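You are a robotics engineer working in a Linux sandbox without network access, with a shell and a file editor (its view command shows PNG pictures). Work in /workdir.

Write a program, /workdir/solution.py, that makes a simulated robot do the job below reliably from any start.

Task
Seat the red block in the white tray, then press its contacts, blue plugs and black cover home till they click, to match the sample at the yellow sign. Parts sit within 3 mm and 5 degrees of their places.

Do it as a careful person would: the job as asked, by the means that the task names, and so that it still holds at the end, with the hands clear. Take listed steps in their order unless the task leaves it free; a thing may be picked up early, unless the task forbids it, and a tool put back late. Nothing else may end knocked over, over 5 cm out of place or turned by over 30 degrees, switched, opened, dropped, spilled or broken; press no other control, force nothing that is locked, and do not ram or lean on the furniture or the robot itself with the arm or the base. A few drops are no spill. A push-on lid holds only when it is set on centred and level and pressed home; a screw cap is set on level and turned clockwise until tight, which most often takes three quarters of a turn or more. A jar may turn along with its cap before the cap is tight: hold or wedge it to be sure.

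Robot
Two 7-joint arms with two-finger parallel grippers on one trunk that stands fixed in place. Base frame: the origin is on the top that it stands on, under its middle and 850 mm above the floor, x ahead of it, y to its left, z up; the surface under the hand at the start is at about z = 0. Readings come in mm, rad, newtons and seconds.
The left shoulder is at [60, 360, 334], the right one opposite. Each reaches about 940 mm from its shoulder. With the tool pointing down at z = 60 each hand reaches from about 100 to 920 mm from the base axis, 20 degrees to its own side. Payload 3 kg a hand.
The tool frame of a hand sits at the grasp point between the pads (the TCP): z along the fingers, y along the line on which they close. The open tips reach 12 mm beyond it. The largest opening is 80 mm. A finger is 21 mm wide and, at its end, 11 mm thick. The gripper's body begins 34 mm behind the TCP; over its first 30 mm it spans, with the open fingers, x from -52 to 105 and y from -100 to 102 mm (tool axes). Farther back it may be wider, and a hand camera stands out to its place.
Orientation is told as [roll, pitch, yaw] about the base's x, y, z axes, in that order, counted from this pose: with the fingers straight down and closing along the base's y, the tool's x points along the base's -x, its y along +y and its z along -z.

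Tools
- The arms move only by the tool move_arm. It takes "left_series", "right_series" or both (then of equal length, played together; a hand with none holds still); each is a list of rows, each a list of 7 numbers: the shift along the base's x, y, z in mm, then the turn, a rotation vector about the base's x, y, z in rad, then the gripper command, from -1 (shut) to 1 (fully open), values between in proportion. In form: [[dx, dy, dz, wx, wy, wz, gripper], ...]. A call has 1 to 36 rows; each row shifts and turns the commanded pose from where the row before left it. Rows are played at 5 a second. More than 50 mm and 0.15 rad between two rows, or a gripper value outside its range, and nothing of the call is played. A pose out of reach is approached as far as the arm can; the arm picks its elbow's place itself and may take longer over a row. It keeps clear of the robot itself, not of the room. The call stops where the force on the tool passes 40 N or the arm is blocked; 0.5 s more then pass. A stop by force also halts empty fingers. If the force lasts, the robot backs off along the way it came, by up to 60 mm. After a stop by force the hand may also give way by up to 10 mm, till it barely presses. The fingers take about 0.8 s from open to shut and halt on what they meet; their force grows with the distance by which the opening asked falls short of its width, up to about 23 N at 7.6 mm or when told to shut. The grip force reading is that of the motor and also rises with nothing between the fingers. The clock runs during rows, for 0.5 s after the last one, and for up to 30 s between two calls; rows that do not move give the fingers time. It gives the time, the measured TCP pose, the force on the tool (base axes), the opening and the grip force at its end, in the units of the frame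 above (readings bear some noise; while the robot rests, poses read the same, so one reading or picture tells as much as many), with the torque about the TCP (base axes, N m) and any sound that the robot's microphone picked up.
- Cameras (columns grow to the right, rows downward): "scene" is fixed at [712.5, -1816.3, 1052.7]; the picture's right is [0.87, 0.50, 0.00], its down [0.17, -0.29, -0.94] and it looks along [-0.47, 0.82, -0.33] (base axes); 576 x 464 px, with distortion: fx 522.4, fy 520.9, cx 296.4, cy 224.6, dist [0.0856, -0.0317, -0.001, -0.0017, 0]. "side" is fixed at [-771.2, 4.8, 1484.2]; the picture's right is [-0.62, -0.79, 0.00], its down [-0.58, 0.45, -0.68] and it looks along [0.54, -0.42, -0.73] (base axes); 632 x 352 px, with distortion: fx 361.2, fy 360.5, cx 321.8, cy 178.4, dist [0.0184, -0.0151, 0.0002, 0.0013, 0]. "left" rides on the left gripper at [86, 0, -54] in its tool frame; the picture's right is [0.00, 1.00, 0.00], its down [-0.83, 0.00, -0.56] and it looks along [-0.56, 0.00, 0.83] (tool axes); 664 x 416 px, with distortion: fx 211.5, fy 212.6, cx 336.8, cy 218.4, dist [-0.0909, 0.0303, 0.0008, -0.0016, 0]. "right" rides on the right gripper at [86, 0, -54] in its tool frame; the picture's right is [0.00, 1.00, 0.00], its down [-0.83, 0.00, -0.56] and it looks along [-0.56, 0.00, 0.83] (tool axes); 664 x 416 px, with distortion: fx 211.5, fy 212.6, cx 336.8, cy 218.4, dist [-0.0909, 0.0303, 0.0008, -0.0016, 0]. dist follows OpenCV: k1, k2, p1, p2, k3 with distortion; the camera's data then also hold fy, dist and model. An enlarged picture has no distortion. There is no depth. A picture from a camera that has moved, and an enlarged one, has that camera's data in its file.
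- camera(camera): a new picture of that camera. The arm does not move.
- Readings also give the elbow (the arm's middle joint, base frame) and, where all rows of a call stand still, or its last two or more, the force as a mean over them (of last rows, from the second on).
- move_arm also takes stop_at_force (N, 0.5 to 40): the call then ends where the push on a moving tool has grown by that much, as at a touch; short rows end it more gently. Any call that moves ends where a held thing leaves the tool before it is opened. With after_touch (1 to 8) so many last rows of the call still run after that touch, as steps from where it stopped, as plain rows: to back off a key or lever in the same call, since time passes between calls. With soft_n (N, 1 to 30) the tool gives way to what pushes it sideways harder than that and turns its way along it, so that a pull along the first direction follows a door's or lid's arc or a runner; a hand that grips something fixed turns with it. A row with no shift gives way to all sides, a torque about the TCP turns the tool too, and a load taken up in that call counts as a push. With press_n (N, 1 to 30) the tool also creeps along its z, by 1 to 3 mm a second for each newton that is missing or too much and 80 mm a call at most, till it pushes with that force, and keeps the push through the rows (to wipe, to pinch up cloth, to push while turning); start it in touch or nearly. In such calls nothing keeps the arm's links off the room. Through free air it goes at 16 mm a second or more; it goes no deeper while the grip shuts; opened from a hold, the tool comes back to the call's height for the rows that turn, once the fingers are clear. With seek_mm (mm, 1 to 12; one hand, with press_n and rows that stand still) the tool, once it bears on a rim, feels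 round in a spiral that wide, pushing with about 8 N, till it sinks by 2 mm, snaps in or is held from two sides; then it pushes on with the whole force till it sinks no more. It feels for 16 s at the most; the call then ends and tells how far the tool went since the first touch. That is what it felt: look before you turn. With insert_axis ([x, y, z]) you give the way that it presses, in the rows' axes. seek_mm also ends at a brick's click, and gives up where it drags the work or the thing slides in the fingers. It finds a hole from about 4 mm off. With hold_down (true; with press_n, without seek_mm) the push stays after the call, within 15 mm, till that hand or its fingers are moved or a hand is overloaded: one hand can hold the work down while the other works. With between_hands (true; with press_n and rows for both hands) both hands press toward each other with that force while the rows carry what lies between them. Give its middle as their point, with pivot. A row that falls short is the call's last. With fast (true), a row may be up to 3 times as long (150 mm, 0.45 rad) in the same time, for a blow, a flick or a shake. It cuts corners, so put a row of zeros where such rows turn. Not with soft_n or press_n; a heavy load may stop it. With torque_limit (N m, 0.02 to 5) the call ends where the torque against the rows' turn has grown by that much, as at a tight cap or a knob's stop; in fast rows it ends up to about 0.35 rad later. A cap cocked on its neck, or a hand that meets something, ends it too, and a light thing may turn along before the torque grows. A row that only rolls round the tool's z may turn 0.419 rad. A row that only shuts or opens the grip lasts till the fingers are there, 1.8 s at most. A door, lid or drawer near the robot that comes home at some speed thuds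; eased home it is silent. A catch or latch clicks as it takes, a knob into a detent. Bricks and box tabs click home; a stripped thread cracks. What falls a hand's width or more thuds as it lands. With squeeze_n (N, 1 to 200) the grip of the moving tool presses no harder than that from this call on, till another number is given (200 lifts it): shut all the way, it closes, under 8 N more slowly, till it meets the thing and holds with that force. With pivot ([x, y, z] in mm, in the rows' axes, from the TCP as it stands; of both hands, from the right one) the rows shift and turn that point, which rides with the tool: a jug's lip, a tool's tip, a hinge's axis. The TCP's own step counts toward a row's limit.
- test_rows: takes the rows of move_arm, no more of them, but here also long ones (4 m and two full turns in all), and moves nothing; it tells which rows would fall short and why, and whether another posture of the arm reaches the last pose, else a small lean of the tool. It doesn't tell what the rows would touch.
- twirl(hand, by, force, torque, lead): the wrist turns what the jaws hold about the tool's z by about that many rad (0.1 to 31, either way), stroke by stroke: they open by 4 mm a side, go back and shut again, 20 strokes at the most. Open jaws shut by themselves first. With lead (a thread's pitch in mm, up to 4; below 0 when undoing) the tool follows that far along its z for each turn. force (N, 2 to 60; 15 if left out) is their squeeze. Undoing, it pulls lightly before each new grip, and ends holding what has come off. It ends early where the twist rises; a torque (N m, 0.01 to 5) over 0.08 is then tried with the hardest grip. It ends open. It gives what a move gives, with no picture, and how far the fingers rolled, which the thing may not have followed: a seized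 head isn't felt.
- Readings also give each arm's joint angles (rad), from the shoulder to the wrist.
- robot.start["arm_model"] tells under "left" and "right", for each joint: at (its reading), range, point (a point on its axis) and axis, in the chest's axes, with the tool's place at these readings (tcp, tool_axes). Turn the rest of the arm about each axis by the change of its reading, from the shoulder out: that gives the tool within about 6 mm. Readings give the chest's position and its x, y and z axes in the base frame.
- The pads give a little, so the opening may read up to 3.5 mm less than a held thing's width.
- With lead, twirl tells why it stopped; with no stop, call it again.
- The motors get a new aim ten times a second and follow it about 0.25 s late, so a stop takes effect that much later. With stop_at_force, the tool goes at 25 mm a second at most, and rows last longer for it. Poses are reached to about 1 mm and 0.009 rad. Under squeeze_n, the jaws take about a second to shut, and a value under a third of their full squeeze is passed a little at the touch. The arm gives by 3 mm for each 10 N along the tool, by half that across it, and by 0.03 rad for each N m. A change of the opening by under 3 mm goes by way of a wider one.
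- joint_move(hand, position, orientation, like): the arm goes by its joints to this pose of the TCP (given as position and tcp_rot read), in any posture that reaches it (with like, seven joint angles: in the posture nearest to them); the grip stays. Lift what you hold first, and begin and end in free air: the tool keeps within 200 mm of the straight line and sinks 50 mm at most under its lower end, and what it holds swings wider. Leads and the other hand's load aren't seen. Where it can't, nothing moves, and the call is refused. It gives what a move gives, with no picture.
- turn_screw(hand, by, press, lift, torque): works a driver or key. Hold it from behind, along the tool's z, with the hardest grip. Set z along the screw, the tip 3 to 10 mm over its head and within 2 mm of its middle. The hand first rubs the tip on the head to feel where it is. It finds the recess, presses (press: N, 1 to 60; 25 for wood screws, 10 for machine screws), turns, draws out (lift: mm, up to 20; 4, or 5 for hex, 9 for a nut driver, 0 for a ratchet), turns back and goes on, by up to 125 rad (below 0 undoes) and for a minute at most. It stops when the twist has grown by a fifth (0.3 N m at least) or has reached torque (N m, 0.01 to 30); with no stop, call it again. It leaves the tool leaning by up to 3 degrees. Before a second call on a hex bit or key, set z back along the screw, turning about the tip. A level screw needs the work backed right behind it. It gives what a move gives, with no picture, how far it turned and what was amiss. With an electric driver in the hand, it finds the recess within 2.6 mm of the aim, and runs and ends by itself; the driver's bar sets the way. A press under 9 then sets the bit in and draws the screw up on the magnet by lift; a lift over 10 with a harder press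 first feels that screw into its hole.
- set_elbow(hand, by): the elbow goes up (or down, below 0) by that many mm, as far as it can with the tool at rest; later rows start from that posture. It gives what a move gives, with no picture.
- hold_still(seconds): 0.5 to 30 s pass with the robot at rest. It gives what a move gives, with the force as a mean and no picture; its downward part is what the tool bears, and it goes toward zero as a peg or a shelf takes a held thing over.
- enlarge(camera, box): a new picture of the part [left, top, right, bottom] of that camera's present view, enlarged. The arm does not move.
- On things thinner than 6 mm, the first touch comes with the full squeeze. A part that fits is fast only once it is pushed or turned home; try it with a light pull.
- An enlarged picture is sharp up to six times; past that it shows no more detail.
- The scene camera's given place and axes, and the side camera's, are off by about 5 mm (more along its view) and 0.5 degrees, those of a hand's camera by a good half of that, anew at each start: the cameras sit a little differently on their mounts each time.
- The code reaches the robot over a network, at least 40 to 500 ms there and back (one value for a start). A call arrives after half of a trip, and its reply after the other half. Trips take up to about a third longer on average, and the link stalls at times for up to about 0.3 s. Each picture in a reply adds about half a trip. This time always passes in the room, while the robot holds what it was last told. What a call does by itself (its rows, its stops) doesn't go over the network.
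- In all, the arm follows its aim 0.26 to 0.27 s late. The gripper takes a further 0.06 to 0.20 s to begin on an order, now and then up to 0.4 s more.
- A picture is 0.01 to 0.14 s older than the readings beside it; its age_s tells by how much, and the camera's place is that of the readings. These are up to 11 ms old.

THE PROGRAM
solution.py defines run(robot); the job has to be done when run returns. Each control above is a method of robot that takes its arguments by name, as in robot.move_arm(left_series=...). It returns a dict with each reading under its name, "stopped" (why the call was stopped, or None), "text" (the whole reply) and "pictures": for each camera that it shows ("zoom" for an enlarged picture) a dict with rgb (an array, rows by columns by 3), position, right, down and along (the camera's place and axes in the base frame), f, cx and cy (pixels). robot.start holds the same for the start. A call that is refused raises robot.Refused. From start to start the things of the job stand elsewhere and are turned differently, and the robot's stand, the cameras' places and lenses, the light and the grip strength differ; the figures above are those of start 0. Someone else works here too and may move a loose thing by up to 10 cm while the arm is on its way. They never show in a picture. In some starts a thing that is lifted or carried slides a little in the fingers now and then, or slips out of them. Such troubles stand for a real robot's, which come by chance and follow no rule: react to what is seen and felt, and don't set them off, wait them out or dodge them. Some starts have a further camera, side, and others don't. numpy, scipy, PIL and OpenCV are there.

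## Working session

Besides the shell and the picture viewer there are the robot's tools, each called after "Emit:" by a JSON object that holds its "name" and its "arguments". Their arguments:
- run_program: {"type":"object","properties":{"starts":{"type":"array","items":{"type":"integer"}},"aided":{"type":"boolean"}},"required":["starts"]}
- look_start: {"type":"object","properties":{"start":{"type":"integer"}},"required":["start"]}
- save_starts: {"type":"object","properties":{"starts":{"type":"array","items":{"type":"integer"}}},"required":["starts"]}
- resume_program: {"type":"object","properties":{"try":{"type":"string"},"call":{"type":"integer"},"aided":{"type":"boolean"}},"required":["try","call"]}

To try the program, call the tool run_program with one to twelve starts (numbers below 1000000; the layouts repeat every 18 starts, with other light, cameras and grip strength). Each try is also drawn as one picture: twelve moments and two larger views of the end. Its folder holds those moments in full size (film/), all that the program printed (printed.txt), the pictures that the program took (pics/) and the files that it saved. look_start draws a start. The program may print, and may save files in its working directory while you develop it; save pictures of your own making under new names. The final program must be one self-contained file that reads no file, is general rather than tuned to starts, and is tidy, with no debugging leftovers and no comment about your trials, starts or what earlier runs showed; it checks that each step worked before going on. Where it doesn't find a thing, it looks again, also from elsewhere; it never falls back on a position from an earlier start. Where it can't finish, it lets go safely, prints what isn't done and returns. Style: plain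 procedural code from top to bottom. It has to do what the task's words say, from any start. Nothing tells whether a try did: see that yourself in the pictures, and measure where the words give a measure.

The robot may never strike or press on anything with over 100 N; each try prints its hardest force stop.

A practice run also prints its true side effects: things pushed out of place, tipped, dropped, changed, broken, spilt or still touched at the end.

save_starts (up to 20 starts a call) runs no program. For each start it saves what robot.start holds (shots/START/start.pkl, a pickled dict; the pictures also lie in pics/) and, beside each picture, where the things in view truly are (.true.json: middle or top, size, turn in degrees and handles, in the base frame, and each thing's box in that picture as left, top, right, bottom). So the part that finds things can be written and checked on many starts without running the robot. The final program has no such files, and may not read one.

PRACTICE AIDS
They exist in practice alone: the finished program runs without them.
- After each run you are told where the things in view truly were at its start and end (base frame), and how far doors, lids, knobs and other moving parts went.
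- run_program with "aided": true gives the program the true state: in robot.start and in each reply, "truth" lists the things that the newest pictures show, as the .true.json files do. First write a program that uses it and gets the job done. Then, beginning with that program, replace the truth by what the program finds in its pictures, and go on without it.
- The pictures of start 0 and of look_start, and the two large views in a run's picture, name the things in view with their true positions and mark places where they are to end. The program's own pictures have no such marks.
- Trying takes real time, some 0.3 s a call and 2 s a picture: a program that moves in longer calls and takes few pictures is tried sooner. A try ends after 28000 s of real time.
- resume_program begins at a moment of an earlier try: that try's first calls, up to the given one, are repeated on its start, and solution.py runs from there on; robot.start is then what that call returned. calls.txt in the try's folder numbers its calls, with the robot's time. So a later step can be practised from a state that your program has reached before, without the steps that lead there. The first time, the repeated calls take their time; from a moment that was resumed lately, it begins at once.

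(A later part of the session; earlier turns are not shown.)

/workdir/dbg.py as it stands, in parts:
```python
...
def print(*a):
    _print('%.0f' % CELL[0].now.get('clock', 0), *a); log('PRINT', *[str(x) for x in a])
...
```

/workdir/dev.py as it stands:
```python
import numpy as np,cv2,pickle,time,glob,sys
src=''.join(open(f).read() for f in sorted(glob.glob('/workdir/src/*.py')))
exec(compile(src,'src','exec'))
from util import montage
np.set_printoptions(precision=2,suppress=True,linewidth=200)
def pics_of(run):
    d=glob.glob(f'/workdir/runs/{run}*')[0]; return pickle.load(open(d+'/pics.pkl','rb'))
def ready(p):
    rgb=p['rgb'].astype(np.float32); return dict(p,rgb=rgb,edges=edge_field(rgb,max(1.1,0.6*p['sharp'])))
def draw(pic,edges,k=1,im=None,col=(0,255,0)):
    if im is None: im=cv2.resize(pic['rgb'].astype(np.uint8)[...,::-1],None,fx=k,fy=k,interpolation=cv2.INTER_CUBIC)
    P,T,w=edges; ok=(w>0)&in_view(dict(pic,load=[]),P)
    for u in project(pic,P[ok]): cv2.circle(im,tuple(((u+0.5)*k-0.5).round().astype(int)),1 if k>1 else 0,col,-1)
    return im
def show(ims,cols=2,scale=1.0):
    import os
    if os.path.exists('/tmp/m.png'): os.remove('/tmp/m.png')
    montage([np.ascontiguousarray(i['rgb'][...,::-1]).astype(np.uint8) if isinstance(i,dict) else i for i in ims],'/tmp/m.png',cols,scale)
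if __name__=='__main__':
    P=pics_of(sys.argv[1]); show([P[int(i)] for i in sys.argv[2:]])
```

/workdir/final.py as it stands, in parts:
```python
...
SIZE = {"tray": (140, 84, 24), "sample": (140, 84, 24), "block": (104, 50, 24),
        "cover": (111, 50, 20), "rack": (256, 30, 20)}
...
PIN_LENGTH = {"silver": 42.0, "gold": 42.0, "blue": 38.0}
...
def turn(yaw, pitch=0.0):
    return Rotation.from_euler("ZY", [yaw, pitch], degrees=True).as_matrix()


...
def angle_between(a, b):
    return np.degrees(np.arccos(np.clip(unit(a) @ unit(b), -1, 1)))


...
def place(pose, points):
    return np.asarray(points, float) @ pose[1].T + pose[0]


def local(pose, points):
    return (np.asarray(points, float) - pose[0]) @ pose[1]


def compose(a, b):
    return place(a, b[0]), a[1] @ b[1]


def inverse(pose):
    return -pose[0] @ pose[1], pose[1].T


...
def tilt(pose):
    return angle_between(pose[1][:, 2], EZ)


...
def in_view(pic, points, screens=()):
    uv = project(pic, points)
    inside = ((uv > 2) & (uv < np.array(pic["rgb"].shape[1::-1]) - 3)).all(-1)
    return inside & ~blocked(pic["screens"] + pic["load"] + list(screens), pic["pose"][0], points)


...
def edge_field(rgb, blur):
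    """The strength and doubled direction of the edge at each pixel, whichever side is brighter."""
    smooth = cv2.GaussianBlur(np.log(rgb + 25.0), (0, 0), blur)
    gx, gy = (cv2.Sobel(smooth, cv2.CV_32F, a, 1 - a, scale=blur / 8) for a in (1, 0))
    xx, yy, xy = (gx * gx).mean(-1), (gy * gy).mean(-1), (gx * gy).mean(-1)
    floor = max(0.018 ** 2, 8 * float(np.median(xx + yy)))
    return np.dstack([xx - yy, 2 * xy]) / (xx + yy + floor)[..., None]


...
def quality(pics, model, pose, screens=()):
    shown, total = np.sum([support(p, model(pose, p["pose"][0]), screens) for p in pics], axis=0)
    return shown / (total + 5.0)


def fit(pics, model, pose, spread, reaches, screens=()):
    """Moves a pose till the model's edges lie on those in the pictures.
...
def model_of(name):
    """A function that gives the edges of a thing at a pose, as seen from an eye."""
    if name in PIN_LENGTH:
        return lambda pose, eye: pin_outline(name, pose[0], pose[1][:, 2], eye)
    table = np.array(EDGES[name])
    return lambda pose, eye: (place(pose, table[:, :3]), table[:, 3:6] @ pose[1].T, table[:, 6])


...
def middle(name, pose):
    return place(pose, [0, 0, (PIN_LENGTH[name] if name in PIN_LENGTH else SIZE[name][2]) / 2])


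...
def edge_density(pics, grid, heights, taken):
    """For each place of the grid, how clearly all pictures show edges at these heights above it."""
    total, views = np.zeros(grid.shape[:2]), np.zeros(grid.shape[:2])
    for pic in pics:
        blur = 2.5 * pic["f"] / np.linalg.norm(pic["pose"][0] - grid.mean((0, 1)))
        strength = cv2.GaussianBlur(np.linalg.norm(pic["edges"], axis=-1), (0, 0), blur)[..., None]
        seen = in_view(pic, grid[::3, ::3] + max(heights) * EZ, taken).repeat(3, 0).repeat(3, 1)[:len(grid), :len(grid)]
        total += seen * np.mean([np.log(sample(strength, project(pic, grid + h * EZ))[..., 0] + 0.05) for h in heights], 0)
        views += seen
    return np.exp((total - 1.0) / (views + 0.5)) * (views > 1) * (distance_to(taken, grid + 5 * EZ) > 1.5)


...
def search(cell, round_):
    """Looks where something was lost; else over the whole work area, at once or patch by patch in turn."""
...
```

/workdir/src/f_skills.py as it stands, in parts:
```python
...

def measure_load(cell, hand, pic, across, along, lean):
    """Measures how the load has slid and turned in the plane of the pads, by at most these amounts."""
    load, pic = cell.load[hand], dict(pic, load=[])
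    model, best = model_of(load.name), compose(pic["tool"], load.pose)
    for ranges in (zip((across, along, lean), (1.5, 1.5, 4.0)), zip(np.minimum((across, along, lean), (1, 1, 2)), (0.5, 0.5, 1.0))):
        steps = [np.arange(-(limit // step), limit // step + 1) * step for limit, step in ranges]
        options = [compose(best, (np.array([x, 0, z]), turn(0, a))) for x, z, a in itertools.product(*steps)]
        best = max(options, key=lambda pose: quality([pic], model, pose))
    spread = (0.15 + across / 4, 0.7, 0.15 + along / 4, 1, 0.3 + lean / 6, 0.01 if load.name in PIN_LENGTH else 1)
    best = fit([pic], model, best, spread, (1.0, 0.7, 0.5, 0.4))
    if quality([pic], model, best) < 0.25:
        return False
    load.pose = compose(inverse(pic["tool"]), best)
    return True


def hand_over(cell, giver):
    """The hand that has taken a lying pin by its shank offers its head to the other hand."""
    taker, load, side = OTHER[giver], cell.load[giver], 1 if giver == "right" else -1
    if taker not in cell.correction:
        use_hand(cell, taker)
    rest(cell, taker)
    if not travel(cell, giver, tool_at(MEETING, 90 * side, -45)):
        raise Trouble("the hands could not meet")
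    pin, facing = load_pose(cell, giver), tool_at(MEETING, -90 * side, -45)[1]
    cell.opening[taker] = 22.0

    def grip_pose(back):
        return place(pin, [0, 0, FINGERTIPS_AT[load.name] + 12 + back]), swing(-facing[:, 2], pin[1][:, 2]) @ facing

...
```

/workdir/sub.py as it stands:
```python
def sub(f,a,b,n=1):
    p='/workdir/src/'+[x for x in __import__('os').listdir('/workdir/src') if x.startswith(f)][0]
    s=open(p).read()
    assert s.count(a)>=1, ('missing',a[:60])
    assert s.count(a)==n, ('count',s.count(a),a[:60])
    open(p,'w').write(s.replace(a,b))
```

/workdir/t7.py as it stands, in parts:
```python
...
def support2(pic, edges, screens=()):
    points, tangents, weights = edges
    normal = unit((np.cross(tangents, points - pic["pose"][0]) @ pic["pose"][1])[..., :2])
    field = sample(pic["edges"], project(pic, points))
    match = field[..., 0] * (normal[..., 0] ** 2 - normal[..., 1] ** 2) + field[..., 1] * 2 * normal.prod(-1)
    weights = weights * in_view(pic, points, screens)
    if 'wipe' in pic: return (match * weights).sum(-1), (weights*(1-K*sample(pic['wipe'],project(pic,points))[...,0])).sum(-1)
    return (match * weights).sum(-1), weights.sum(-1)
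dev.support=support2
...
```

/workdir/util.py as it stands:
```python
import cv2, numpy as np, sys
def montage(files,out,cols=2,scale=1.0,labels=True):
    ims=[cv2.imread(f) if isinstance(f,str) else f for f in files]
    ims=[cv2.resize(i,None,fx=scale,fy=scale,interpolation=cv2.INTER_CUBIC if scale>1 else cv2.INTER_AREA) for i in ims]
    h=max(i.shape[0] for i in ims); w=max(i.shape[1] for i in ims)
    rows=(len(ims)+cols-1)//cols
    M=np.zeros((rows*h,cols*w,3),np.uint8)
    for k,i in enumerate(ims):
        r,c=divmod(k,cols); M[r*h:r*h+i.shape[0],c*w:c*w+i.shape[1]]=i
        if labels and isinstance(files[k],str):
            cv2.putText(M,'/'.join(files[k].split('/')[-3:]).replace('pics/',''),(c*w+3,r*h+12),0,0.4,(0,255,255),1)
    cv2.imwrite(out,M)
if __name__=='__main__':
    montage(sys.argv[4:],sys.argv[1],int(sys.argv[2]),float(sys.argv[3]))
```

View /workdir/runs/014_start3/film.png

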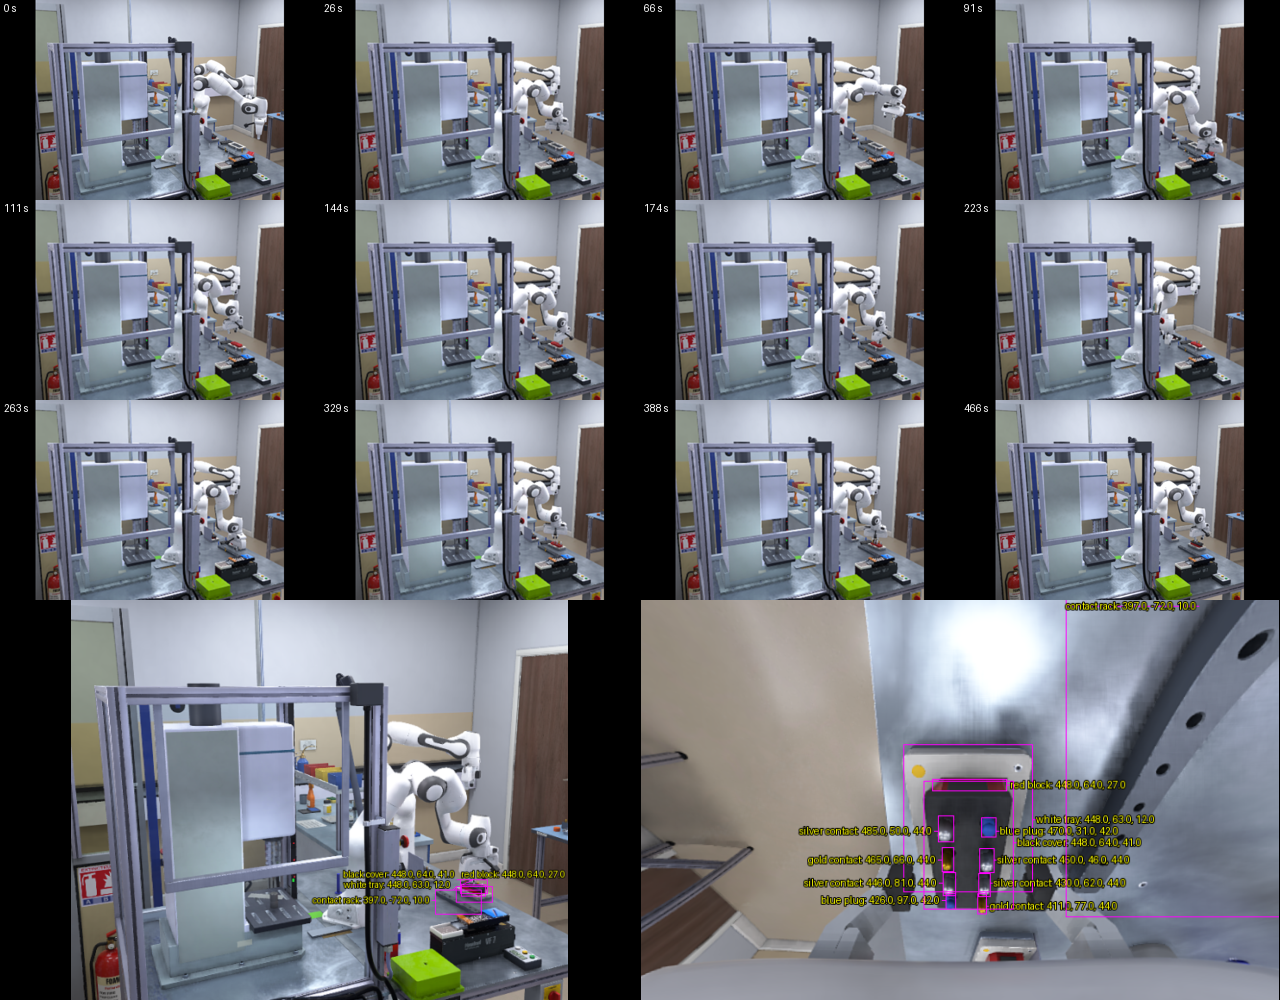

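```bash
cd /workdir; grep -h "held\|closed\|PRINT\| base \| lower" runs/014_start4/trace.txt | cut -c1-170; echo; grep -h "held\|closed\|PRINT\| lower" runs/014_start15/trace.txt | cut -c1-170 | head -70; echo;  grep -h "held\|closed" runs/014_start[03]/trace.txt | cut -c1-170
```

```text
  82.8 PRINT block: there is no room to take it
  91.2 PRINT block: there is no room to take it
 107.1  closed <-16.6 -0.0 30.5|-0.0 14.9 -0.0> 49.70
 111.1  base pic19 <350.9 -232.1 -1.6|167.9 -0.0 -0.0> 0.90
 113.1  held pic20 (6, 12, 20) True <-16.3 -0.1 18.7|0.1 27.3 -0.1> 0.38
 119.3  lower 8.78
 120.5  lower 21.88
 121.5  lower 8.98
 122.5  lower 22.18
 123.5  lower 9.18
 124.6  lower 22.38
 124.6 PRINT block: it did not go into the pocket
 126.9  base pic21 <350.9 -231.9 -1.5|168.0 -0.0 -0.0> 0.89
 128.3  held pic22 (6, 12, 20) True <-19.9 -0.1 22.4|0.1 24.3 -0.3> 0.54
 132.4  lower 12.57
 133.6  lower 24.57
 134.6  lower 11.67
 136.1  lower 18.27
 137.1  lower 5.27
 138.1  lower 18.17
 138.1 PRINT block: it did not go into the pocket
 139.6  base pic23 <351.0 -231.9 -1.4|168.0 -0.0 -0.0> 0.90
 141.7  held pic24 (6, 12, 20) True <-26.2 -0.1 25.3|0.0 24.3 -0.1> 0.53
 146.8  lower 14.35
 147.9  lower 27.15
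 148.9  lower 14.25
 150.1  lower 27.05
 151.1  lower 14.05
 152.2  lower 27.05
 152.2 PRINT block: it did not go into the pocket
 154.5  base pic25 <350.8 -231.9 -1.3|168.1 -0.0 -0.0> 0.88
 155.8  held pic26 (6, 12, 20) True <-32.4 -0.1 28.3|0.1 24.4 0.0> 0.53
 160.9  lower 13.64
 162.1  lower 26.64
 163.1  lower 13.64
 164.1  lower 26.64
 165.1  lower 13.84
 166.3  lower 26.84
 166.3 PRINT block: it did not go into the pocket
 177.6 PRINT Not done: block, silver pin 1, gold pin 2, silver pin 3, silver pin 6, silver pin 7, gold pin 8, blue pin 4, blue pin 5, cover

  80.8  closed <24.0 0.0 22.2|-180.0 -0.5 -0.0> 50.00
  85.8  held pic15 (6, 12, 20) True <23.5 -0.3 22.2|-179.7 -0.3 0.1> 0.75
  90.2  lower 0.36
  91.6  lower 9.06
  92.4  lower -0.14
  94.8  lower 0.66
 115.1  closed <0.6 -0.0 34.3|0.0 -0.1 -0.0> 6.70
 117.3  held pic21 (0, 12, 0) True <0.6 -0.2 34.4|-0.0 -0.1 -0.1> 0.48
 119.8  lower -0.10
 121.9  lower 1.60
 124.5  lower 3.30
 139.3  closed <-0.2 -0.0 33.9|0.0 -0.1 -0.0> 5.20
 143.5  held pic25 (0, 12, 0) True <-0.2 -0.4 33.6|0.0 -0.1 -0.0> 0.56
 145.9  lower -0.13
 148.0  lower 1.07
 150.4  lower 2.97
 167.0  closed <-0.1 0.0 34.8|-0.0 0.1 -0.0> 6.70
 169.4  held pic29 (0, 12, 0) True <-0.1 -0.4 33.5|-0.0 0.1 0.1> 0.40
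 171.9  lower 0.50
 174.3  lower 0.80
 176.6  lower 2.70
 194.6  closed <0.8 0.0 32.9|0.0 0.1 0.0> 6.60
 197.9  held pic33 (0, 12, 0) True <0.8 -0.5 31.3|0.0 0.1 0.1> 0.52
 200.4  lower 1.14
 202.1  lower 5.14
 203.0  held pic34 (9, 1, 28) True <0.6 -0.4 32.0|0.0 1.7 0.2> 0.46
 205.0  lower 0.70
 206.9  lower 4.50
 207.8  held pic35 (9, 1, 28) True <-0.1 -0.4 30.5|-0.0 -3.4 0.1> 0.54
 209.9  lower 0.61
 211.2  lower 8.51
 212.0  held pic36 (9, 1, 28) True <-0.2 -0.4 33.0|-0.0 3.0 0.2> 0.45
 214.1  lower -0.44
 215.8  lower 5.46
 216.7  held pic37 (9, 1, 28) True <-0.1 -0.4 32.9|-0.0 2.9 0.2> 0.55
 216.7 PRINT silver pin 6: it did not go into its hole
 219.3  held pic38 (0, 12, 0) True <0.8 -0.5 31.3|0.0 0.1 0.2> 0.52
 221.8  lower 0.99
 223.5  lower 6.39
 224.3  held pic39 (9, 1, 28) True <-0.4 -0.5 33.2|0.0 2.9 0.4> 0.40
 226.4  lower -0.07
 228.5  lower 0.53
 231.0  lower 1.73
 414.1 PRINT silver pin 7: there is no room to take it
 687.4 PRINT silver pin 7: there is no room to take it
 695.8 PRINT silver pin 7: there is no room to take it
 707.8 PRINT silver pin 7: there is no room to take it
 719.4 PRINT silver pin 7: there is no room to take it
 730.9 PRINT silver pin 7: there is no room to take it
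 740.6 PRINT Not done: silver pin 7, gold pin 8, blue pin 4, blue pin 5, cover

  81.3  closed <0.7 -0.0 21.0|-180.0 0.2 0.0> 50.00
  87.2  held pic15 (6, 12, 20) True <0.7 -0.1 21.5|179.8 0.2 0.1> 0.72
 112.1  closed <0.6 -0.0 33.1|-0.0 0.1 0.0> 6.80
 115.0  held pic21 (0, 12, 0) True <0.6 -0.1 32.5|0.0 0.1 0.0> 0.47
 137.1  closed <0.7 -0.0 33.1|0.0 0.1 -0.0> 5.00
 139.6  held pic25 (0, 12, 0) True <0.7 -0.1 32.2|-0.0 0.1 0.0> 0.36
 144.6  held pic26 (9, 1, 28) True <0.1 0.1 33.5|0.0 1.0 -0.2> 0.48
 167.7  closed <0.8 -0.0 32.4|0.0 0.1 -0.0> 6.80
 170.7  held pic30 (0, 12, 0) True <0.8 -0.0 31.6|0.0 0.1 0.0> 0.48
 194.6  closed <0.6 0.0 34.0|0.0 0.1 -0.0> 6.90
 197.3  held pic34 (0, 12, 0) True <0.6 0.1 33.7|-0.0 0.1 -0.2> 0.64
  93.3  closed <0.4 -0.0 21.2|-0.0 0.4 0.0> 49.90
  99.2  held pic15 (6, 12, 20) True <-0.1 0.5 21.4|-0.1 -0.1 -0.0> 0.76
 132.5  closed <-0.5 0.0 34.2|-0.0 0.2 0.0> 6.80
 135.9  held pic21 (0, 12, 0) True <-0.5 0.4 34.2|0.0 0.2 0.2> 0.58
 161.9  closed <0.2 -0.0 34.1|-0.0 0.2 -0.0> 4.70
 164.7  held pic25 (0, 12, 0) True <0.2 0.4 34.1|-0.0 0.2 0.4> 0.56
 192.6  closed <0.3 -0.0 33.0|-0.0 0.1 -0.0> 6.80
 195.8  held pic29 (0, 12, 0) True <0.3 0.4 34.6|-0.0 0.1 0.2> 0.39
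 224.3  closed <0.4 0.0 34.1|0.0 -0.1 0.0> 6.80
 230.2  held pic33 (0, 12, 0) True <0.4 -0.0 33.2|0.0 -0.1 0.2> 0.47
 236.8  held pic34 (9, 1, 28) True <2.5 0.5 31.8|-0.0 0.6 0.5> 0.48
 262.6  closed <0.9 -0.0 33.9|0.0 -0.1 0.0> 6.90
 265.8  held pic38 (0, 12, 0) True <0.9 0.5 32.8|0.0 -0.1 0.4> 0.44
 272.0  held pic39 (9, 1, 28) True <8.4 0.7 31.3|0.1 16.2 0.9> 0.30
 277.6  held pic40 (9, 1, 28) True <2.5 0.5 34.4|-0.0 8.2 0.7> 0.39
 283.0  held pic41 (9, 1, 28) True <-0.3 0.6 34.7|-0.1 2.3 1.0> 0.41
 288.4  held pic42 (9, 1, 28) True <5.2 0.5 34.9|0.2 17.8 0.7> 0.36
 292.0  held pic43 (0, 12, 0) True <0.9 0.6 32.9|0.0 -0.1 0.3> 0.47
 298.3  held pic44 (9, 1, 28) True <1.0 0.6 33.3|0.0 1.3 0.4> 0.45
 304.0  held pic45 (9, 1, 28) True <1.9 0.6 32.2|0.0 0.2 0.6> 0.43
 309.4  held pic46 (9, 1, 28) True <0.2 0.6 34.1|0.0 1.3 1.2> 0.39
 314.7  held pic47 (9, 1, 28) True <5.6 0.4 35.4|0.4 21.2 0.7> 0.46
 317.8  held pic48 (0, 12, 0) True <0.9 0.6 32.9|0.0 -0.1 0.2> 0.44
 345.3  closed <-0.2 0.0 35.0|-0.0 0.7 -0.0> 5.00
 348.2  held pic52 (0, 12, 0) True <-0.2 0.1 35.2|-0.0 0.7 0.2> 0.46
 373.9  closed <0.2 0.0 34.0|0.0 -0.3 0.0> 6.30
 377.6  held pic56 (0, 12, 0) True <0.2 0.5 34.5|0.0 -0.3 0.2> 0.65
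 404.6  closed <0.5 0.0 33.8|0.0 -0.1 -0.0> 6.50
 408.2  held pic60 (0, 12, 0) True <0.5 0.6 33.6|0.0 -0.1 0.3> 0.62
 449.7  closed <-24.5 -0.0 17.9|0.0 0.1 -0.0> 49.70
 456.5  held pic67 (6, 12, 20) True <-25.5 0.5 18.1|0.2 -0.2 0.1> 0.82
```

```bash
cd /workdir; cat > t8.py <<'EOF'
from dev import *
ims=[]
for run,i in (('014_start4',20),('014_start3',38),('014_start3',39),('014_start15',33),('014_start3',47),('014_start0',25)):
    P=pics_of(run); p=ready(P[i]); L=list(p['state']['load'].values())[0]
    if i==47: L=list(P[38]['state']['load'].values())[0]
    if i==39: L=list(P[38]['state']['load'].values())[0]
    pose=compose(p['tool'],L['pose'])
    ims.append(draw(p,model_of(L['name'])(pose,p['pose'][0])))
    print(p['rgb'].shape)
show(ims,3,0.75)
EOF
python3 t8.py
```

```text
(415, 664, 3)
(415, 664, 3)
(415, 664, 3)
(415, 664, 3)
(415, 664, 3)
(415, 664, 3)
```

View /tmp/m.png

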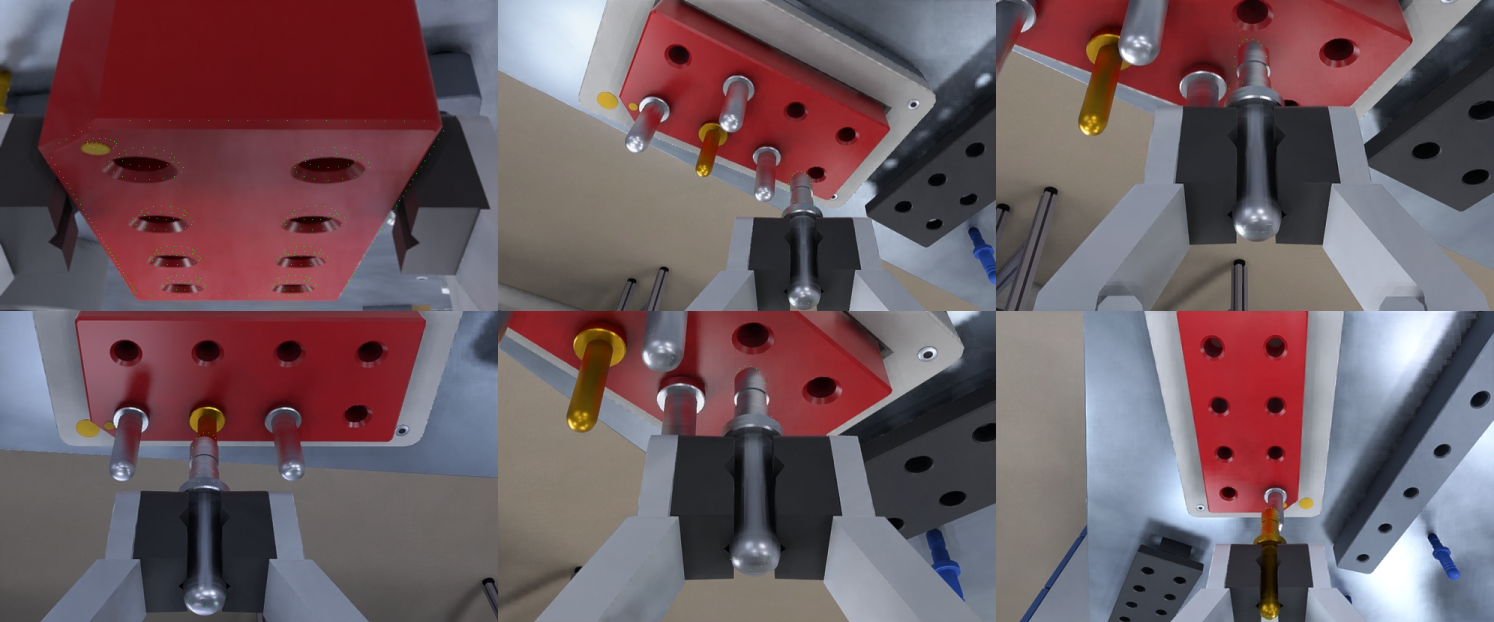

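```bash
cd /workdir; cat > e1.py <<'EOF'
from sub import sub
# wiped pixels count as unseen
sub('b','''    """The strength and doubled direction of the edge at each pixel, whichever side is brighter."""''',
 '''    """For each pixel, the strength and doubled direction of its edge (two numbers), and whether it counts."""''')
sub('b','''    return np.dstack([xx - yy, 2 * xy]) / (xx + yy + floor)[..., None]''',
 '''    return np.dstack([(xx - yy) / (xx + yy + floor), 2 * xy / (xx + yy + floor), np.ones_like(xx)])''')
sub('b','''    return (match * weights).sum(-1), weights.sum(-1)''','''    return (match * weights).sum(-1), (field[..., 2] * weights).sum(-1)''')
sub('c','''np.linalg.norm(pic["edges"], axis=-1)''','''np.linalg.norm(pic["edges"][..., :2], axis=-1)''')
s=open('src/f_skills.py').read()
a=s.index('def measure_load'); b=s.index('def hand_over')
s=s[:a]+'''def measure_load(cell, hand, pic, across, along, lean):
    """Measures how the load has slid and turned in the plane of the pads, by at most these amounts."""
    load, pic = cell.load[hand], dict(pic, load=[])
    held, outline = compose(pic["tool"], load.pose), model_of(load.name)
    free = in_view(pic, outline(held, pic["pose"][0])[0])

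    def model(pose, eye):
        points, tangents, weights = outline(pose, eye)
        return points, tangents, weights * free

    grip = local(held, pic["tool"][0]) * [1, 0, 1]
    spread = (0.15 + across / 4, 0.7, 0.15 + along / 4, 1, 0.3 + lean / 6, 0.01 if load.name in PIN_LENGTH else 1)
    steps = [np.arange(-(limit // step), limit // step + 1) * step for limit, step in ((across, 4), (along, 3), (lean, 8))]
    best, best_pose = 0.25, None
    for x, z, angle in sorted(itertools.product(*steps), key=np.linalg.norm):
        pose = compose(held, (grip - turn(0, angle) @ grip + [x, 0, z], turn(0, angle)))
        pose = fit([pic], model, pose, spread, (2, 1.5, 1, 0.6, 0.4))
        slid = np.linalg.norm(place(pose, grip) - place(held, grip))
        score = quality([pic], model, pose) - 0.004 * (slid + angle_between(pose[1][:, 2], held[1][:, 2]))
        if score > best:
            best, best_pose = score, pose
        if best > 0.6:
            break
    if best_pose is not None:
        load.pose = compose(inverse(pic["tool"]), best_pose)
    return best_pose is not None


'''+s[b:]
open('src/f_skills.py','w').write(s)
EOF
python3 e1.py; cat > t9.py <<'EOF'
from dev import *
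import re
def run1(p,L,args,off=(0,0,0)):
    l=SimpleNamespace(**L); l.pose=compose(l.pose,(np.array([off[0],0,off[1]],float),turn(0,off[2])))
    c=SimpleNamespace(load={'r':l}); ok=measure_load(c,'r',p,*args)
    rel=compose(inverse(L['pose']),l.pose); q=quality([dict(p,load=[])],model_of(l.name),compose(p['tool'],l.pose))
    return '%s[%5.1f %5.1f %5.1f %.2f]'%(' ' if ok else 'X',rel[0][0],rel[0][2],Rotation.from_matrix(rel[1]).as_rotvec(degrees=True)[1],q)
for run in ('014_start4','014_start0','014_start15','014_start3'):
    P=pics_of(run); d=glob.glob(f'runs/{run}*')[0]; L=None; new=False
    for l in open(d+'/trace.txt'):
        if ' closed' in l: new=True
        if ' held' in l:
            i=int(re.search(r'pic(\d+)',l)[1]); p=ready(P[i])
            if new: L=list(p['state']['load'].values())[0]; new=False
            t=time.time()
            if L['name'] in SIZE: o=[run1(p,L,(6,12,20),f) for f in ((0,0,0),(0,7,0),(3,5,8))]
            else: o=[run1(p,L,(0,12,0),f) for f in ((0,0,0),(0,7,0))]+[run1(p,L,(8,9,24),f) for f in ((0,0,0),(4,3,-10))]
            print(run,i,L['name'][:4],*o,'%.1fs'%(time.time()-t))
EOF
python3 t9.py
```

```text
014_start4 20 bloc  [  0.6   0.4  -0.1 0.53]  [  0.5   0.4  -0.0 0.53]  [  4.4   8.6  10.6 0.52] 16.1s
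014_start4 22 bloc  [-12.2 -18.0  21.5 0.67]  [  1.2   9.3   9.1 0.67]  [  3.6   9.0   9.1 0.67] 9.4s
014_start4 24 bloc  [  1.1   0.4  -0.1 0.51]  [  1.1   0.4  -0.1 0.50]  [  7.3   7.6   9.4 0.53] 12.9s
014_start4 26 bloc  [  1.1   0.3   0.0 0.49]  [  0.9   0.3   0.1 0.49]  [  7.2   7.5   9.5 0.50] 12.9s
014_start0 15 bloc  [ -0.1  -0.4  -0.1 0.72]  [  0.1  -0.3  -0.2 0.72]  [  0.1  -0.3  -0.2 0.72] 0.7s
014_start0 21 silv  [ -0.0   0.6   0.0 0.47]  [ -0.0   0.4   0.0 0.48]  [  0.0   0.2   1.1 0.49]  [ -0.0   0.4   0.5 0.48] 6.4s
014_start0 25 gold  [  0.0   0.7  -0.0 0.37]  [ -0.0   1.0   0.0 0.39]  [ -0.2   0.6   8.1 0.52]  [ -3.4   4.1   5.7 0.50] 6.3s
014_start0 26 gold  [  0.0   0.4   0.0 0.47]  [  0.0   0.4   0.0 0.47]  [  0.4  -0.1   0.5 0.48]  [  1.7  -1.7   3.2 0.51] 6.7s
014_start0 30 silv  [ -0.0   0.8   0.0 0.48]  [ -0.0   0.3   0.0 0.40]  [ -1.4   2.7  -3.0 0.48]  [ -4.5   5.1  -0.7 0.51] 6.5s
014_start0 34 silv  [ -0.0   0.2   0.0 0.63]  [ -0.0   0.0   0.0 0.55]  [ -0.4   0.4   1.0 0.67]  [ -0.5   0.5   0.8 0.67] 0.5s
014_start15 15 bloc  [ -0.5  -0.0   0.3 0.75]  [ -0.4   0.0   0.2 0.75]  [ -0.4   0.0   0.2 0.75] 1.2s
014_start15 21 silv  [ -0.0  -0.1   0.0 0.48]  [ -0.0  -0.9  -0.0 0.31]  [ -8.4   8.6   1.5 0.52]  [ -9.3   8.6   4.8 0.43] 6.7s
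014_start15 25 gold  [ -0.0   0.4  -0.0 0.56]  [ -0.0   0.3  -0.0 0.56]  [  0.3  -0.5   3.0 0.62]  [  1.6  -1.7   3.2 0.64] 3.7s
014_start15 29 silv  [ -0.0   1.4   0.0 0.41]  [ -0.0   1.3   0.0 0.42]  [ -0.1   1.2   1.8 0.48]  [ -1.2   2.6   0.2 0.45] 6.6s
014_start15 33 silv  [ -0.0   1.6   0.0 0.52]  [ -0.0   1.4   0.0 0.46]  [  1.3  -0.2   2.8 0.54]  [  0.5   0.5   2.7 0.54] 6.6s
014_start15 34 silv  [ -0.0   1.6   0.0 0.47]  [ -0.0   1.6   0.0 0.47]  [  3.1  -2.2   6.6 0.47]  [  0.6   3.0  -4.3 0.41] 6.6s
014_start15 35 silv  [ -0.0   1.6   0.0 0.51]  [ -0.0   1.6   0.0 0.51]  [  0.8   2.9  -4.3 0.54]  [ -1.2   5.8  -8.7 0.39] 6.9s
014_start15 36 silv  [ -0.0   1.6   0.0 0.44]  [ -0.0   1.6   0.0 0.44]  [  0.5   3.5  -5.7 0.50]  [ -1.1   5.3  -7.8 0.33] 6.8s
014_start15 37 silv  [ -0.0   1.6   0.0 0.54]  [ -0.0   1.6   0.0 0.54]  [  0.1   1.0   1.6 0.54]  [  0.4   0.6   2.5 0.55] 7.0s
014_start15 38 silv  [ -0.0   1.6   0.0 0.52]  [ -0.0   1.3   0.0 0.43]  [  1.2  -0.2   2.8 0.53]  [  2.4   5.8 -12.8 0.37] 6.7s
014_start15 39 silv  [ -0.0   1.6   0.0 0.45]  [ -0.0   1.6   0.0 0.45]  [  0.9   3.1  -5.1 0.49]  [  0.8   3.3  -5.4 0.51] 6.9s
014_start3 15 bloc  [  0.5  -0.2  -0.5 0.76]  [  0.4  -0.2  -0.4 0.76]  [  0.5  -0.2  -0.5 0.76] 1.4s
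014_start3 21 silv  [ -0.0  -0.0  -0.0 0.61]  [ -0.0  -1.1   0.0 0.47]  [ -1.3  -0.0   2.2 0.62]  [ -3.9   2.9   0.5 0.54] 3.5s
014_start3 25 gold  [ -0.0   0.1   0.0 0.59]  [ -0.0  -0.1   0.0 0.59]  [  0.0  -0.3   1.3 0.61]  [  0.0  -0.1   0.9 0.61] 3.5s
014_start3 29 silv  [ -0.0  -1.8   0.0 0.33] X[  0.0   7.0   0.0 -0.30]  [-12.7   4.4  17.7 0.44]  [  0.4   3.4  -9.9 0.30] 7.9s
014_start3 33 silv  [ -0.0   1.1  -0.0 0.50]  [ -0.0   0.2   0.0 0.31]  [ -1.0   1.0   2.3 0.44]  [ -6.6   7.3  -1.2 0.54] 6.9s
014_start3 34 silv  [ -0.0   1.2  -0.0 0.45]  [ -0.0   1.2  -0.0 0.45]  [ -0.9   0.9   2.2 0.44]  [ -0.8   0.7   2.8 0.45] 6.7s
014_start3 38 silv  [ -0.0   1.0   0.0 0.39]  [ -0.0   0.7   0.0 0.31]  [ -7.7   8.9  -1.6 0.35]  [  2.0   5.5 -12.8 0.27] 6.4s
014_start3 39 silv X[  0.0   0.0   0.0 0.04] X[  0.0   7.0   0.0 -0.04] X[  0.0   0.0   0.0 0.04] X[  4.0   3.0 -10.0 0.12] 6.5s
014_start3 40 silv  [ -0.0   1.2   0.0 0.28] X[  0.0   7.0   0.0 -0.07]  [ -0.3   0.9   1.4 0.33]  [  0.2   6.3 -12.0 0.29] 6.5s
014_start3 41 silv  [ -0.0   0.8   0.0 0.44]  [ -0.0   0.9   0.0 0.43]  [  0.2   3.3  -5.7 0.44]  [ -0.2   0.9   0.9 0.42] 6.5s
014_start3 42 silv  [ -0.0   1.1   0.0 0.34]  [ -0.0   1.1   0.0 0.35]  [ -0.3   0.9   1.3 0.34]  [ -0.3   0.9   1.1 0.32] 6.7s
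014_start3 43 silv  [ -0.0   1.0   0.0 0.41]  [ -0.0   0.5   0.0 0.33]  [ -0.4  -1.5   8.5 0.44]  [  5.3   0.5  -5.8 0.39] 6.6s
014_start3 44 silv  [ -0.0   1.1   0.0 0.39]  [ -0.0   1.0   0.0 0.44]  [ -1.0   2.3  -1.6 0.37]  [  0.2   0.4   1.1 0.38] 6.5s
014_start3 45 silv  [ -0.0   0.9   0.0 0.41]  [ -0.0   0.9   0.0 0.44]  [ -0.5   1.3   0.3 0.41]  [  0.3   0.4   0.8 0.40] 7.5s
014_start3 46 silv  [ -0.0   0.9   0.0 0.35]  [ -0.0   0.8   0.0 0.42]  [ -0.9   2.2  -1.6 0.36]  [ -0.2   0.8   1.0 0.34] 8.4s
014_start3 47 silv  [ -0.0   1.0   0.0 0.39]  [ -0.0   0.9   0.0 0.46]  [ -0.7   1.4   0.4 0.40]  [ -0.8   1.5   0.1 0.39] 8.0s
014_start3 48 silv  [ -0.0   1.0   0.0 0.39]  [ -0.0  -1.9   0.0 0.30]  [ -0.8  -1.5   9.4 0.55]  [ -2.3  -0.9  11.5 0.57] 7.8s
014_start3 52 gold  [  0.0  -0.2  -0.0 0.47]  [ -0.0   3.1  -0.0 0.51]  [ -3.7   3.5   0.8 0.53]  [ -5.1   5.0  -1.1 0.52] 7.4s
014_start3 56 blue  [ -0.0  -0.5   0.0 0.65]  [ -0.0  -0.9   0.0 0.63]  [ -0.4  -0.5   1.0 0.64]  [ -0.5  -0.3   0.5 0.64] 4.1s
014_start3 60 blue  [ -0.0   0.2   0.0 0.60]  [ -0.0   2.3  -0.0 0.39]  [ -0.4  -0.1   1.8 0.58]  [ -1.9   2.3  -2.6 0.58] 10.7s
014_start3 67 cove  [  0.8  -0.2  -0.3 0.83]  [  0.5  -0.0  -0.3 0.81]  [  1.5  -0.3   0.0 0.76] 1.5s
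```

```bash
cd /workdir; cat > t8.py <<'EOF'
from dev import *
ims=[]
P=pics_of('014_start4'); L=list(P[20]['state']['load'].values())[0]
for i in (20,22,24):
    p=ready(P[i]); pose=compose(p['tool'],L['pose'])
    ims.append(draw(p,model_of(L['name'])(pose,p['pose'][0]),2))
P=pics_of('014_start3'); L=list(P[38]['state']['load'].values())[0]
for i in (39,40,29):
    if i==29: L=list(P[29]['state']['load'].values())[0]
    p=ready(P[i]); pose=compose(p['tool'],L['pose'])
    ims.append(draw(p,model_of(L['name'])(pose,p['pose'][0]),2))
show(ims,3,0.45)
EOF
python3 t8.py
```

```text
(no output)
```

View /tmp/m.png

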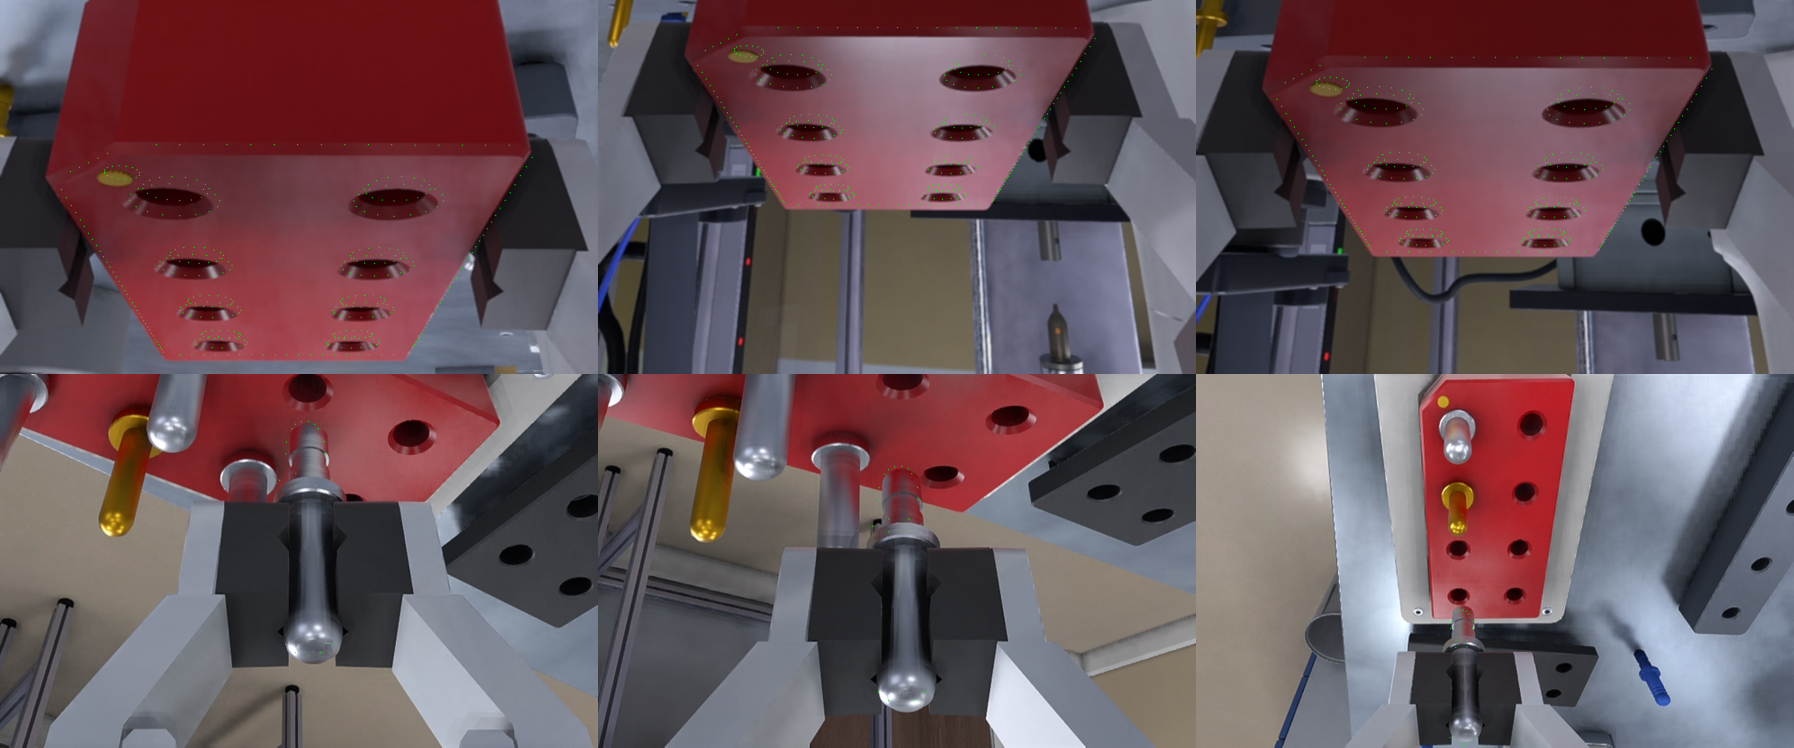

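```bash
cd /workdir; cat > t8.py <<'EOF'
from dev import *
ims=[]
P=pics_of('014_start4'); L=list(P[20]['state']['load'].values())[0]
p=ready(P[22]); m=model_of('block'); p['load']=[]
for off in ((0,0,0),(1.1,0.4,0),(3.6,9,9.1),(-12.2,-18,21.5)):
    pose=compose(p['tool'],compose(L['pose'],(np.array([off[0],0,off[1]]),turn(0,off[2]))))
    pose=fit([p],m,pose,(1,0.7,1,1,1,1),(1.5,1,0.6,0.4))
    print(quality([p],m,pose), compose(inverse(compose(p['tool'],L['pose'])),pose)[0])
    ims.append(draw(p,m(pose,p['pose'][0]),2))
show(ims,2,0.65)
EOF
python3 t8.py
```

```text
0.5288848849281341 [ 0.63 -0.51  0.44]
0.5332801997420848 [ 0.97 -0.49  0.39]
0.6682914160774529 [ 3.61 -0.03  8.91]
0.7879218914329309 [-12.16   0.02 -17.68]
```

View /tmp/m.png

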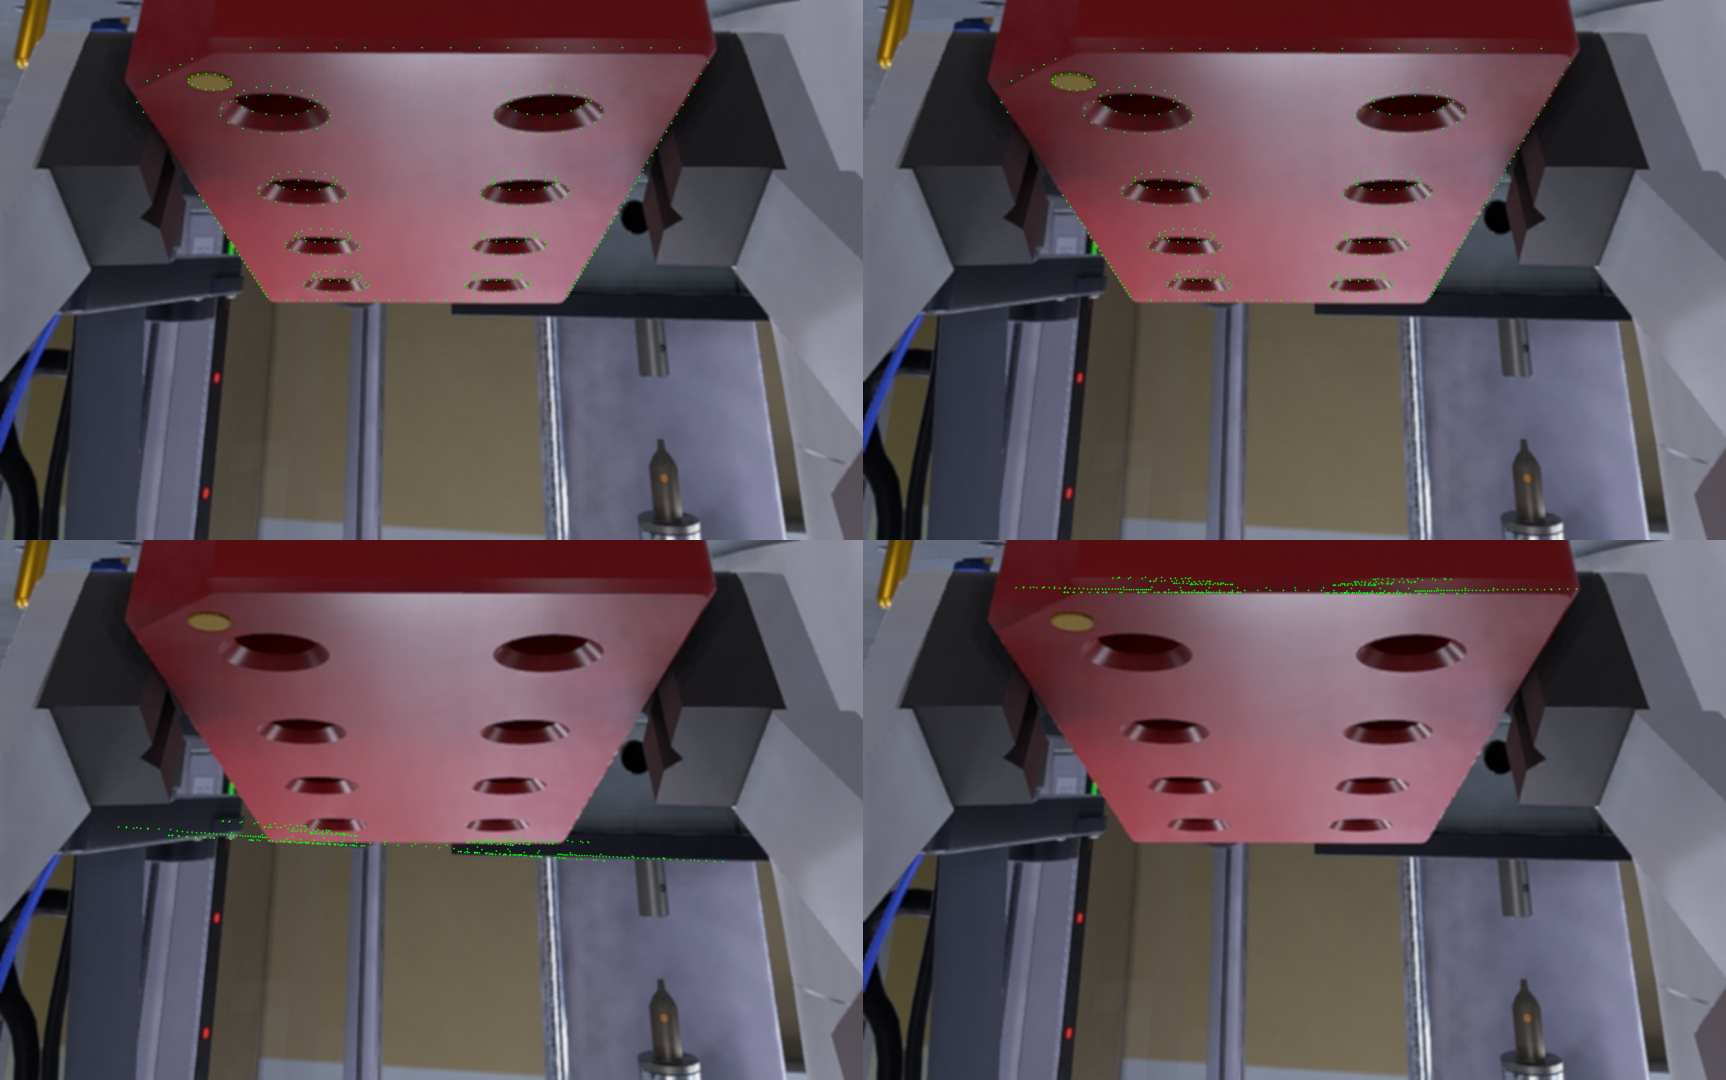

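```bash
cd /workdir; grep -n "seat_cover" runs/014_start3/trace.txt | head; awk '/== seat_cover/{f=1} f' runs/014_start3/trace.txt | cut -c1-330 | head -50; python3 - <<'EOF'
from dev import *
P=pics_of('014_start3'); st=P[63]['state']
print([(k,middle(k,p).round(),round(tilt(p)),round(float(q),2)) for k,p,q in st['pins']])
EOF
```

```text
336: 418.9 == seat_cover real 719 cpu 90
344: 424.3 == seat_cover real 733 cpu 97
 418.9 == seat_cover real 719 cpu 90
 421.8   play r 4  <404.3 148.4 143.0|112.7 -0.2 0.0> err [-0.5  1.1  1.6] F [ 0.5 -0.2  1.2] w 12.70 
 421.8   photo 61 r settle [-0.1 -1.  -1.4]
 424.3   play r 3  <293.9 100.9 142.1|112.7 -0.2 -0.1> err [-0.  -0.4  0.7] F [ 0.2 -0.1  0.8] w 12.70 
 424.3   photo 62 r settle [ 0.  -0.1  0.1]
 424.3  best_part [pic61,pic62] cover <347.3 128.9 -1.3|44.7 0.0 -0.0> 0.87
 424.3  find_pins [pic61,pic62] s[276.7 150.    5.2  94.8]:0.20 s[380.8 106.7  21.    2.1]:0.16 s[292.2 178.9  21.2   0.8]:0.13 s[307.7 159.8   7.2  93.4]:0.11 s[366.1  69.7  20.6   1.6]:0.11
 424.3 PRINT cover: there is no room to take it
 424.3 == seat_cover real 733 cpu 97
 433.1   play r 1  <291.8 105.0 141.4|109.2 0.3 0.0> err [-0.3 -0.8 -0.4] F [ 0.1 -0.8  0.2] w 12.70 
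 433.1   photo 63 r settle [-0.2 -0.2  0.2]
 435.6   play r 3  <407.3 144.7 138.6|109.4 0.0 0.1> err [ 1.8 -0.5 -3.2] F [ 0.5 -0.8 -1. ] w 12.70 
 435.6   photo 64 r settle [-0.5  0.1  0.5]
 435.6  best_part [pic63,pic64] cover <347.1 128.8 -1.1|44.7 0.0 -0.0> 0.86
 435.6  find_pins [pic63,pic64] s[378.9 105.2  20.3   2. ]:0.17 s[369.   59.5   6.1  91.8]:0.15 s[281.8 183.1   6.   91.8]:0.14 s[289.3 176.8  21.    0.4]:0.12 s[300.4 144.2   6.6  92.2]:0.10 s[367.2  76.2  19.9   4.8]:0.10
 444.5   play r 11  <330.2 113.1 62.3|44.6 0.0 0.1> err [0.1 1.2 0.3] F [-0.2 -0.2  0.2] w 58.20 
 444.5  grasp cover <347.1 128.8 -1.1|44.7 0.0 -0.0> [right,<330.1 111.9 15.9|44.7 0.0 -0.0>] 58
 444.5   photo 65 r settle [-0.8 -0.8 -0.5]
 447.9   play r 6 4.0 <329.6 111.5 17.1|44.7 0.0 0.0> err [-0.5 -0.2  1.2] F [-0.4  0.6  0.2] w 58.20 
 449.7   play r 1  <329.7 111.5 17.2|44.7 0.0 0.0> err [-0.2 -0.1  0.8] F [-0.4  0.4 -0.7] w 49.70 
 449.7  closed <-24.5 -0.0 17.9|0.0 0.1 -0.0> 49.70
 454.3   play r 16  <432.3 75.6 113.0|141.3 0.0 -0.1> err [ 0.6 -0.4 -0.8] F [ 0.5 -0.2 -1.5] w 49.70 
 454.3   photo 66 r settle [-0.2  0.6 -0.3]
 454.3  base pic66 <447.7 63.4 13.9|141.3 -0.0 -0.0> 0.89
 456.5   play r 2  <466.9 48.4 93.8|141.3 -0.1 0.1> err [ 0.1  0.4 -1. ] F [-0.2  0.3 -0.7] w 49.70 
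 456.5   photo 67 r settle [-0.5  0.1  0.2]
 456.5  held pic67 (6, 12, 20) True <-25.5 0.5 18.1|0.2 -0.2 0.1> 0.82
 460.4   play r 3 5.0 <467.0 48.7 72.3|141.3 -0.1 0.1> err [-0.9  0.7  0.1] F [-0.5  0.4  0.8] w 49.70 
 460.4  lower 0.13
 463.0   play r 9 4.0 <467.2 47.5 54.9|141.7 0.1 -0.3> err [-0.7 -0.5 -0.3] F [ 0.1 -0.4 -0.2] w 49.70 
 463.0  lower -0.27
 464.3   play r 1  <466.9 47.9 54.7|141.7 0.4 -0.1> err [-0.7  0.1 -0.4] F [ 0.3 -0.1 -0.4] w 58.70 
 465.4   play r 1  <466.5 47.0 89.2|141.6 0.4 -0.1> err [-0.8 -0.8 -0.7] F [-0.7  0.4  1. ] w 58.70 
[('silver', array([83., 38., 21.]), 1, 0.16), ('silver', array([106.,  62.,   5.]), 93, 0.12)]
```

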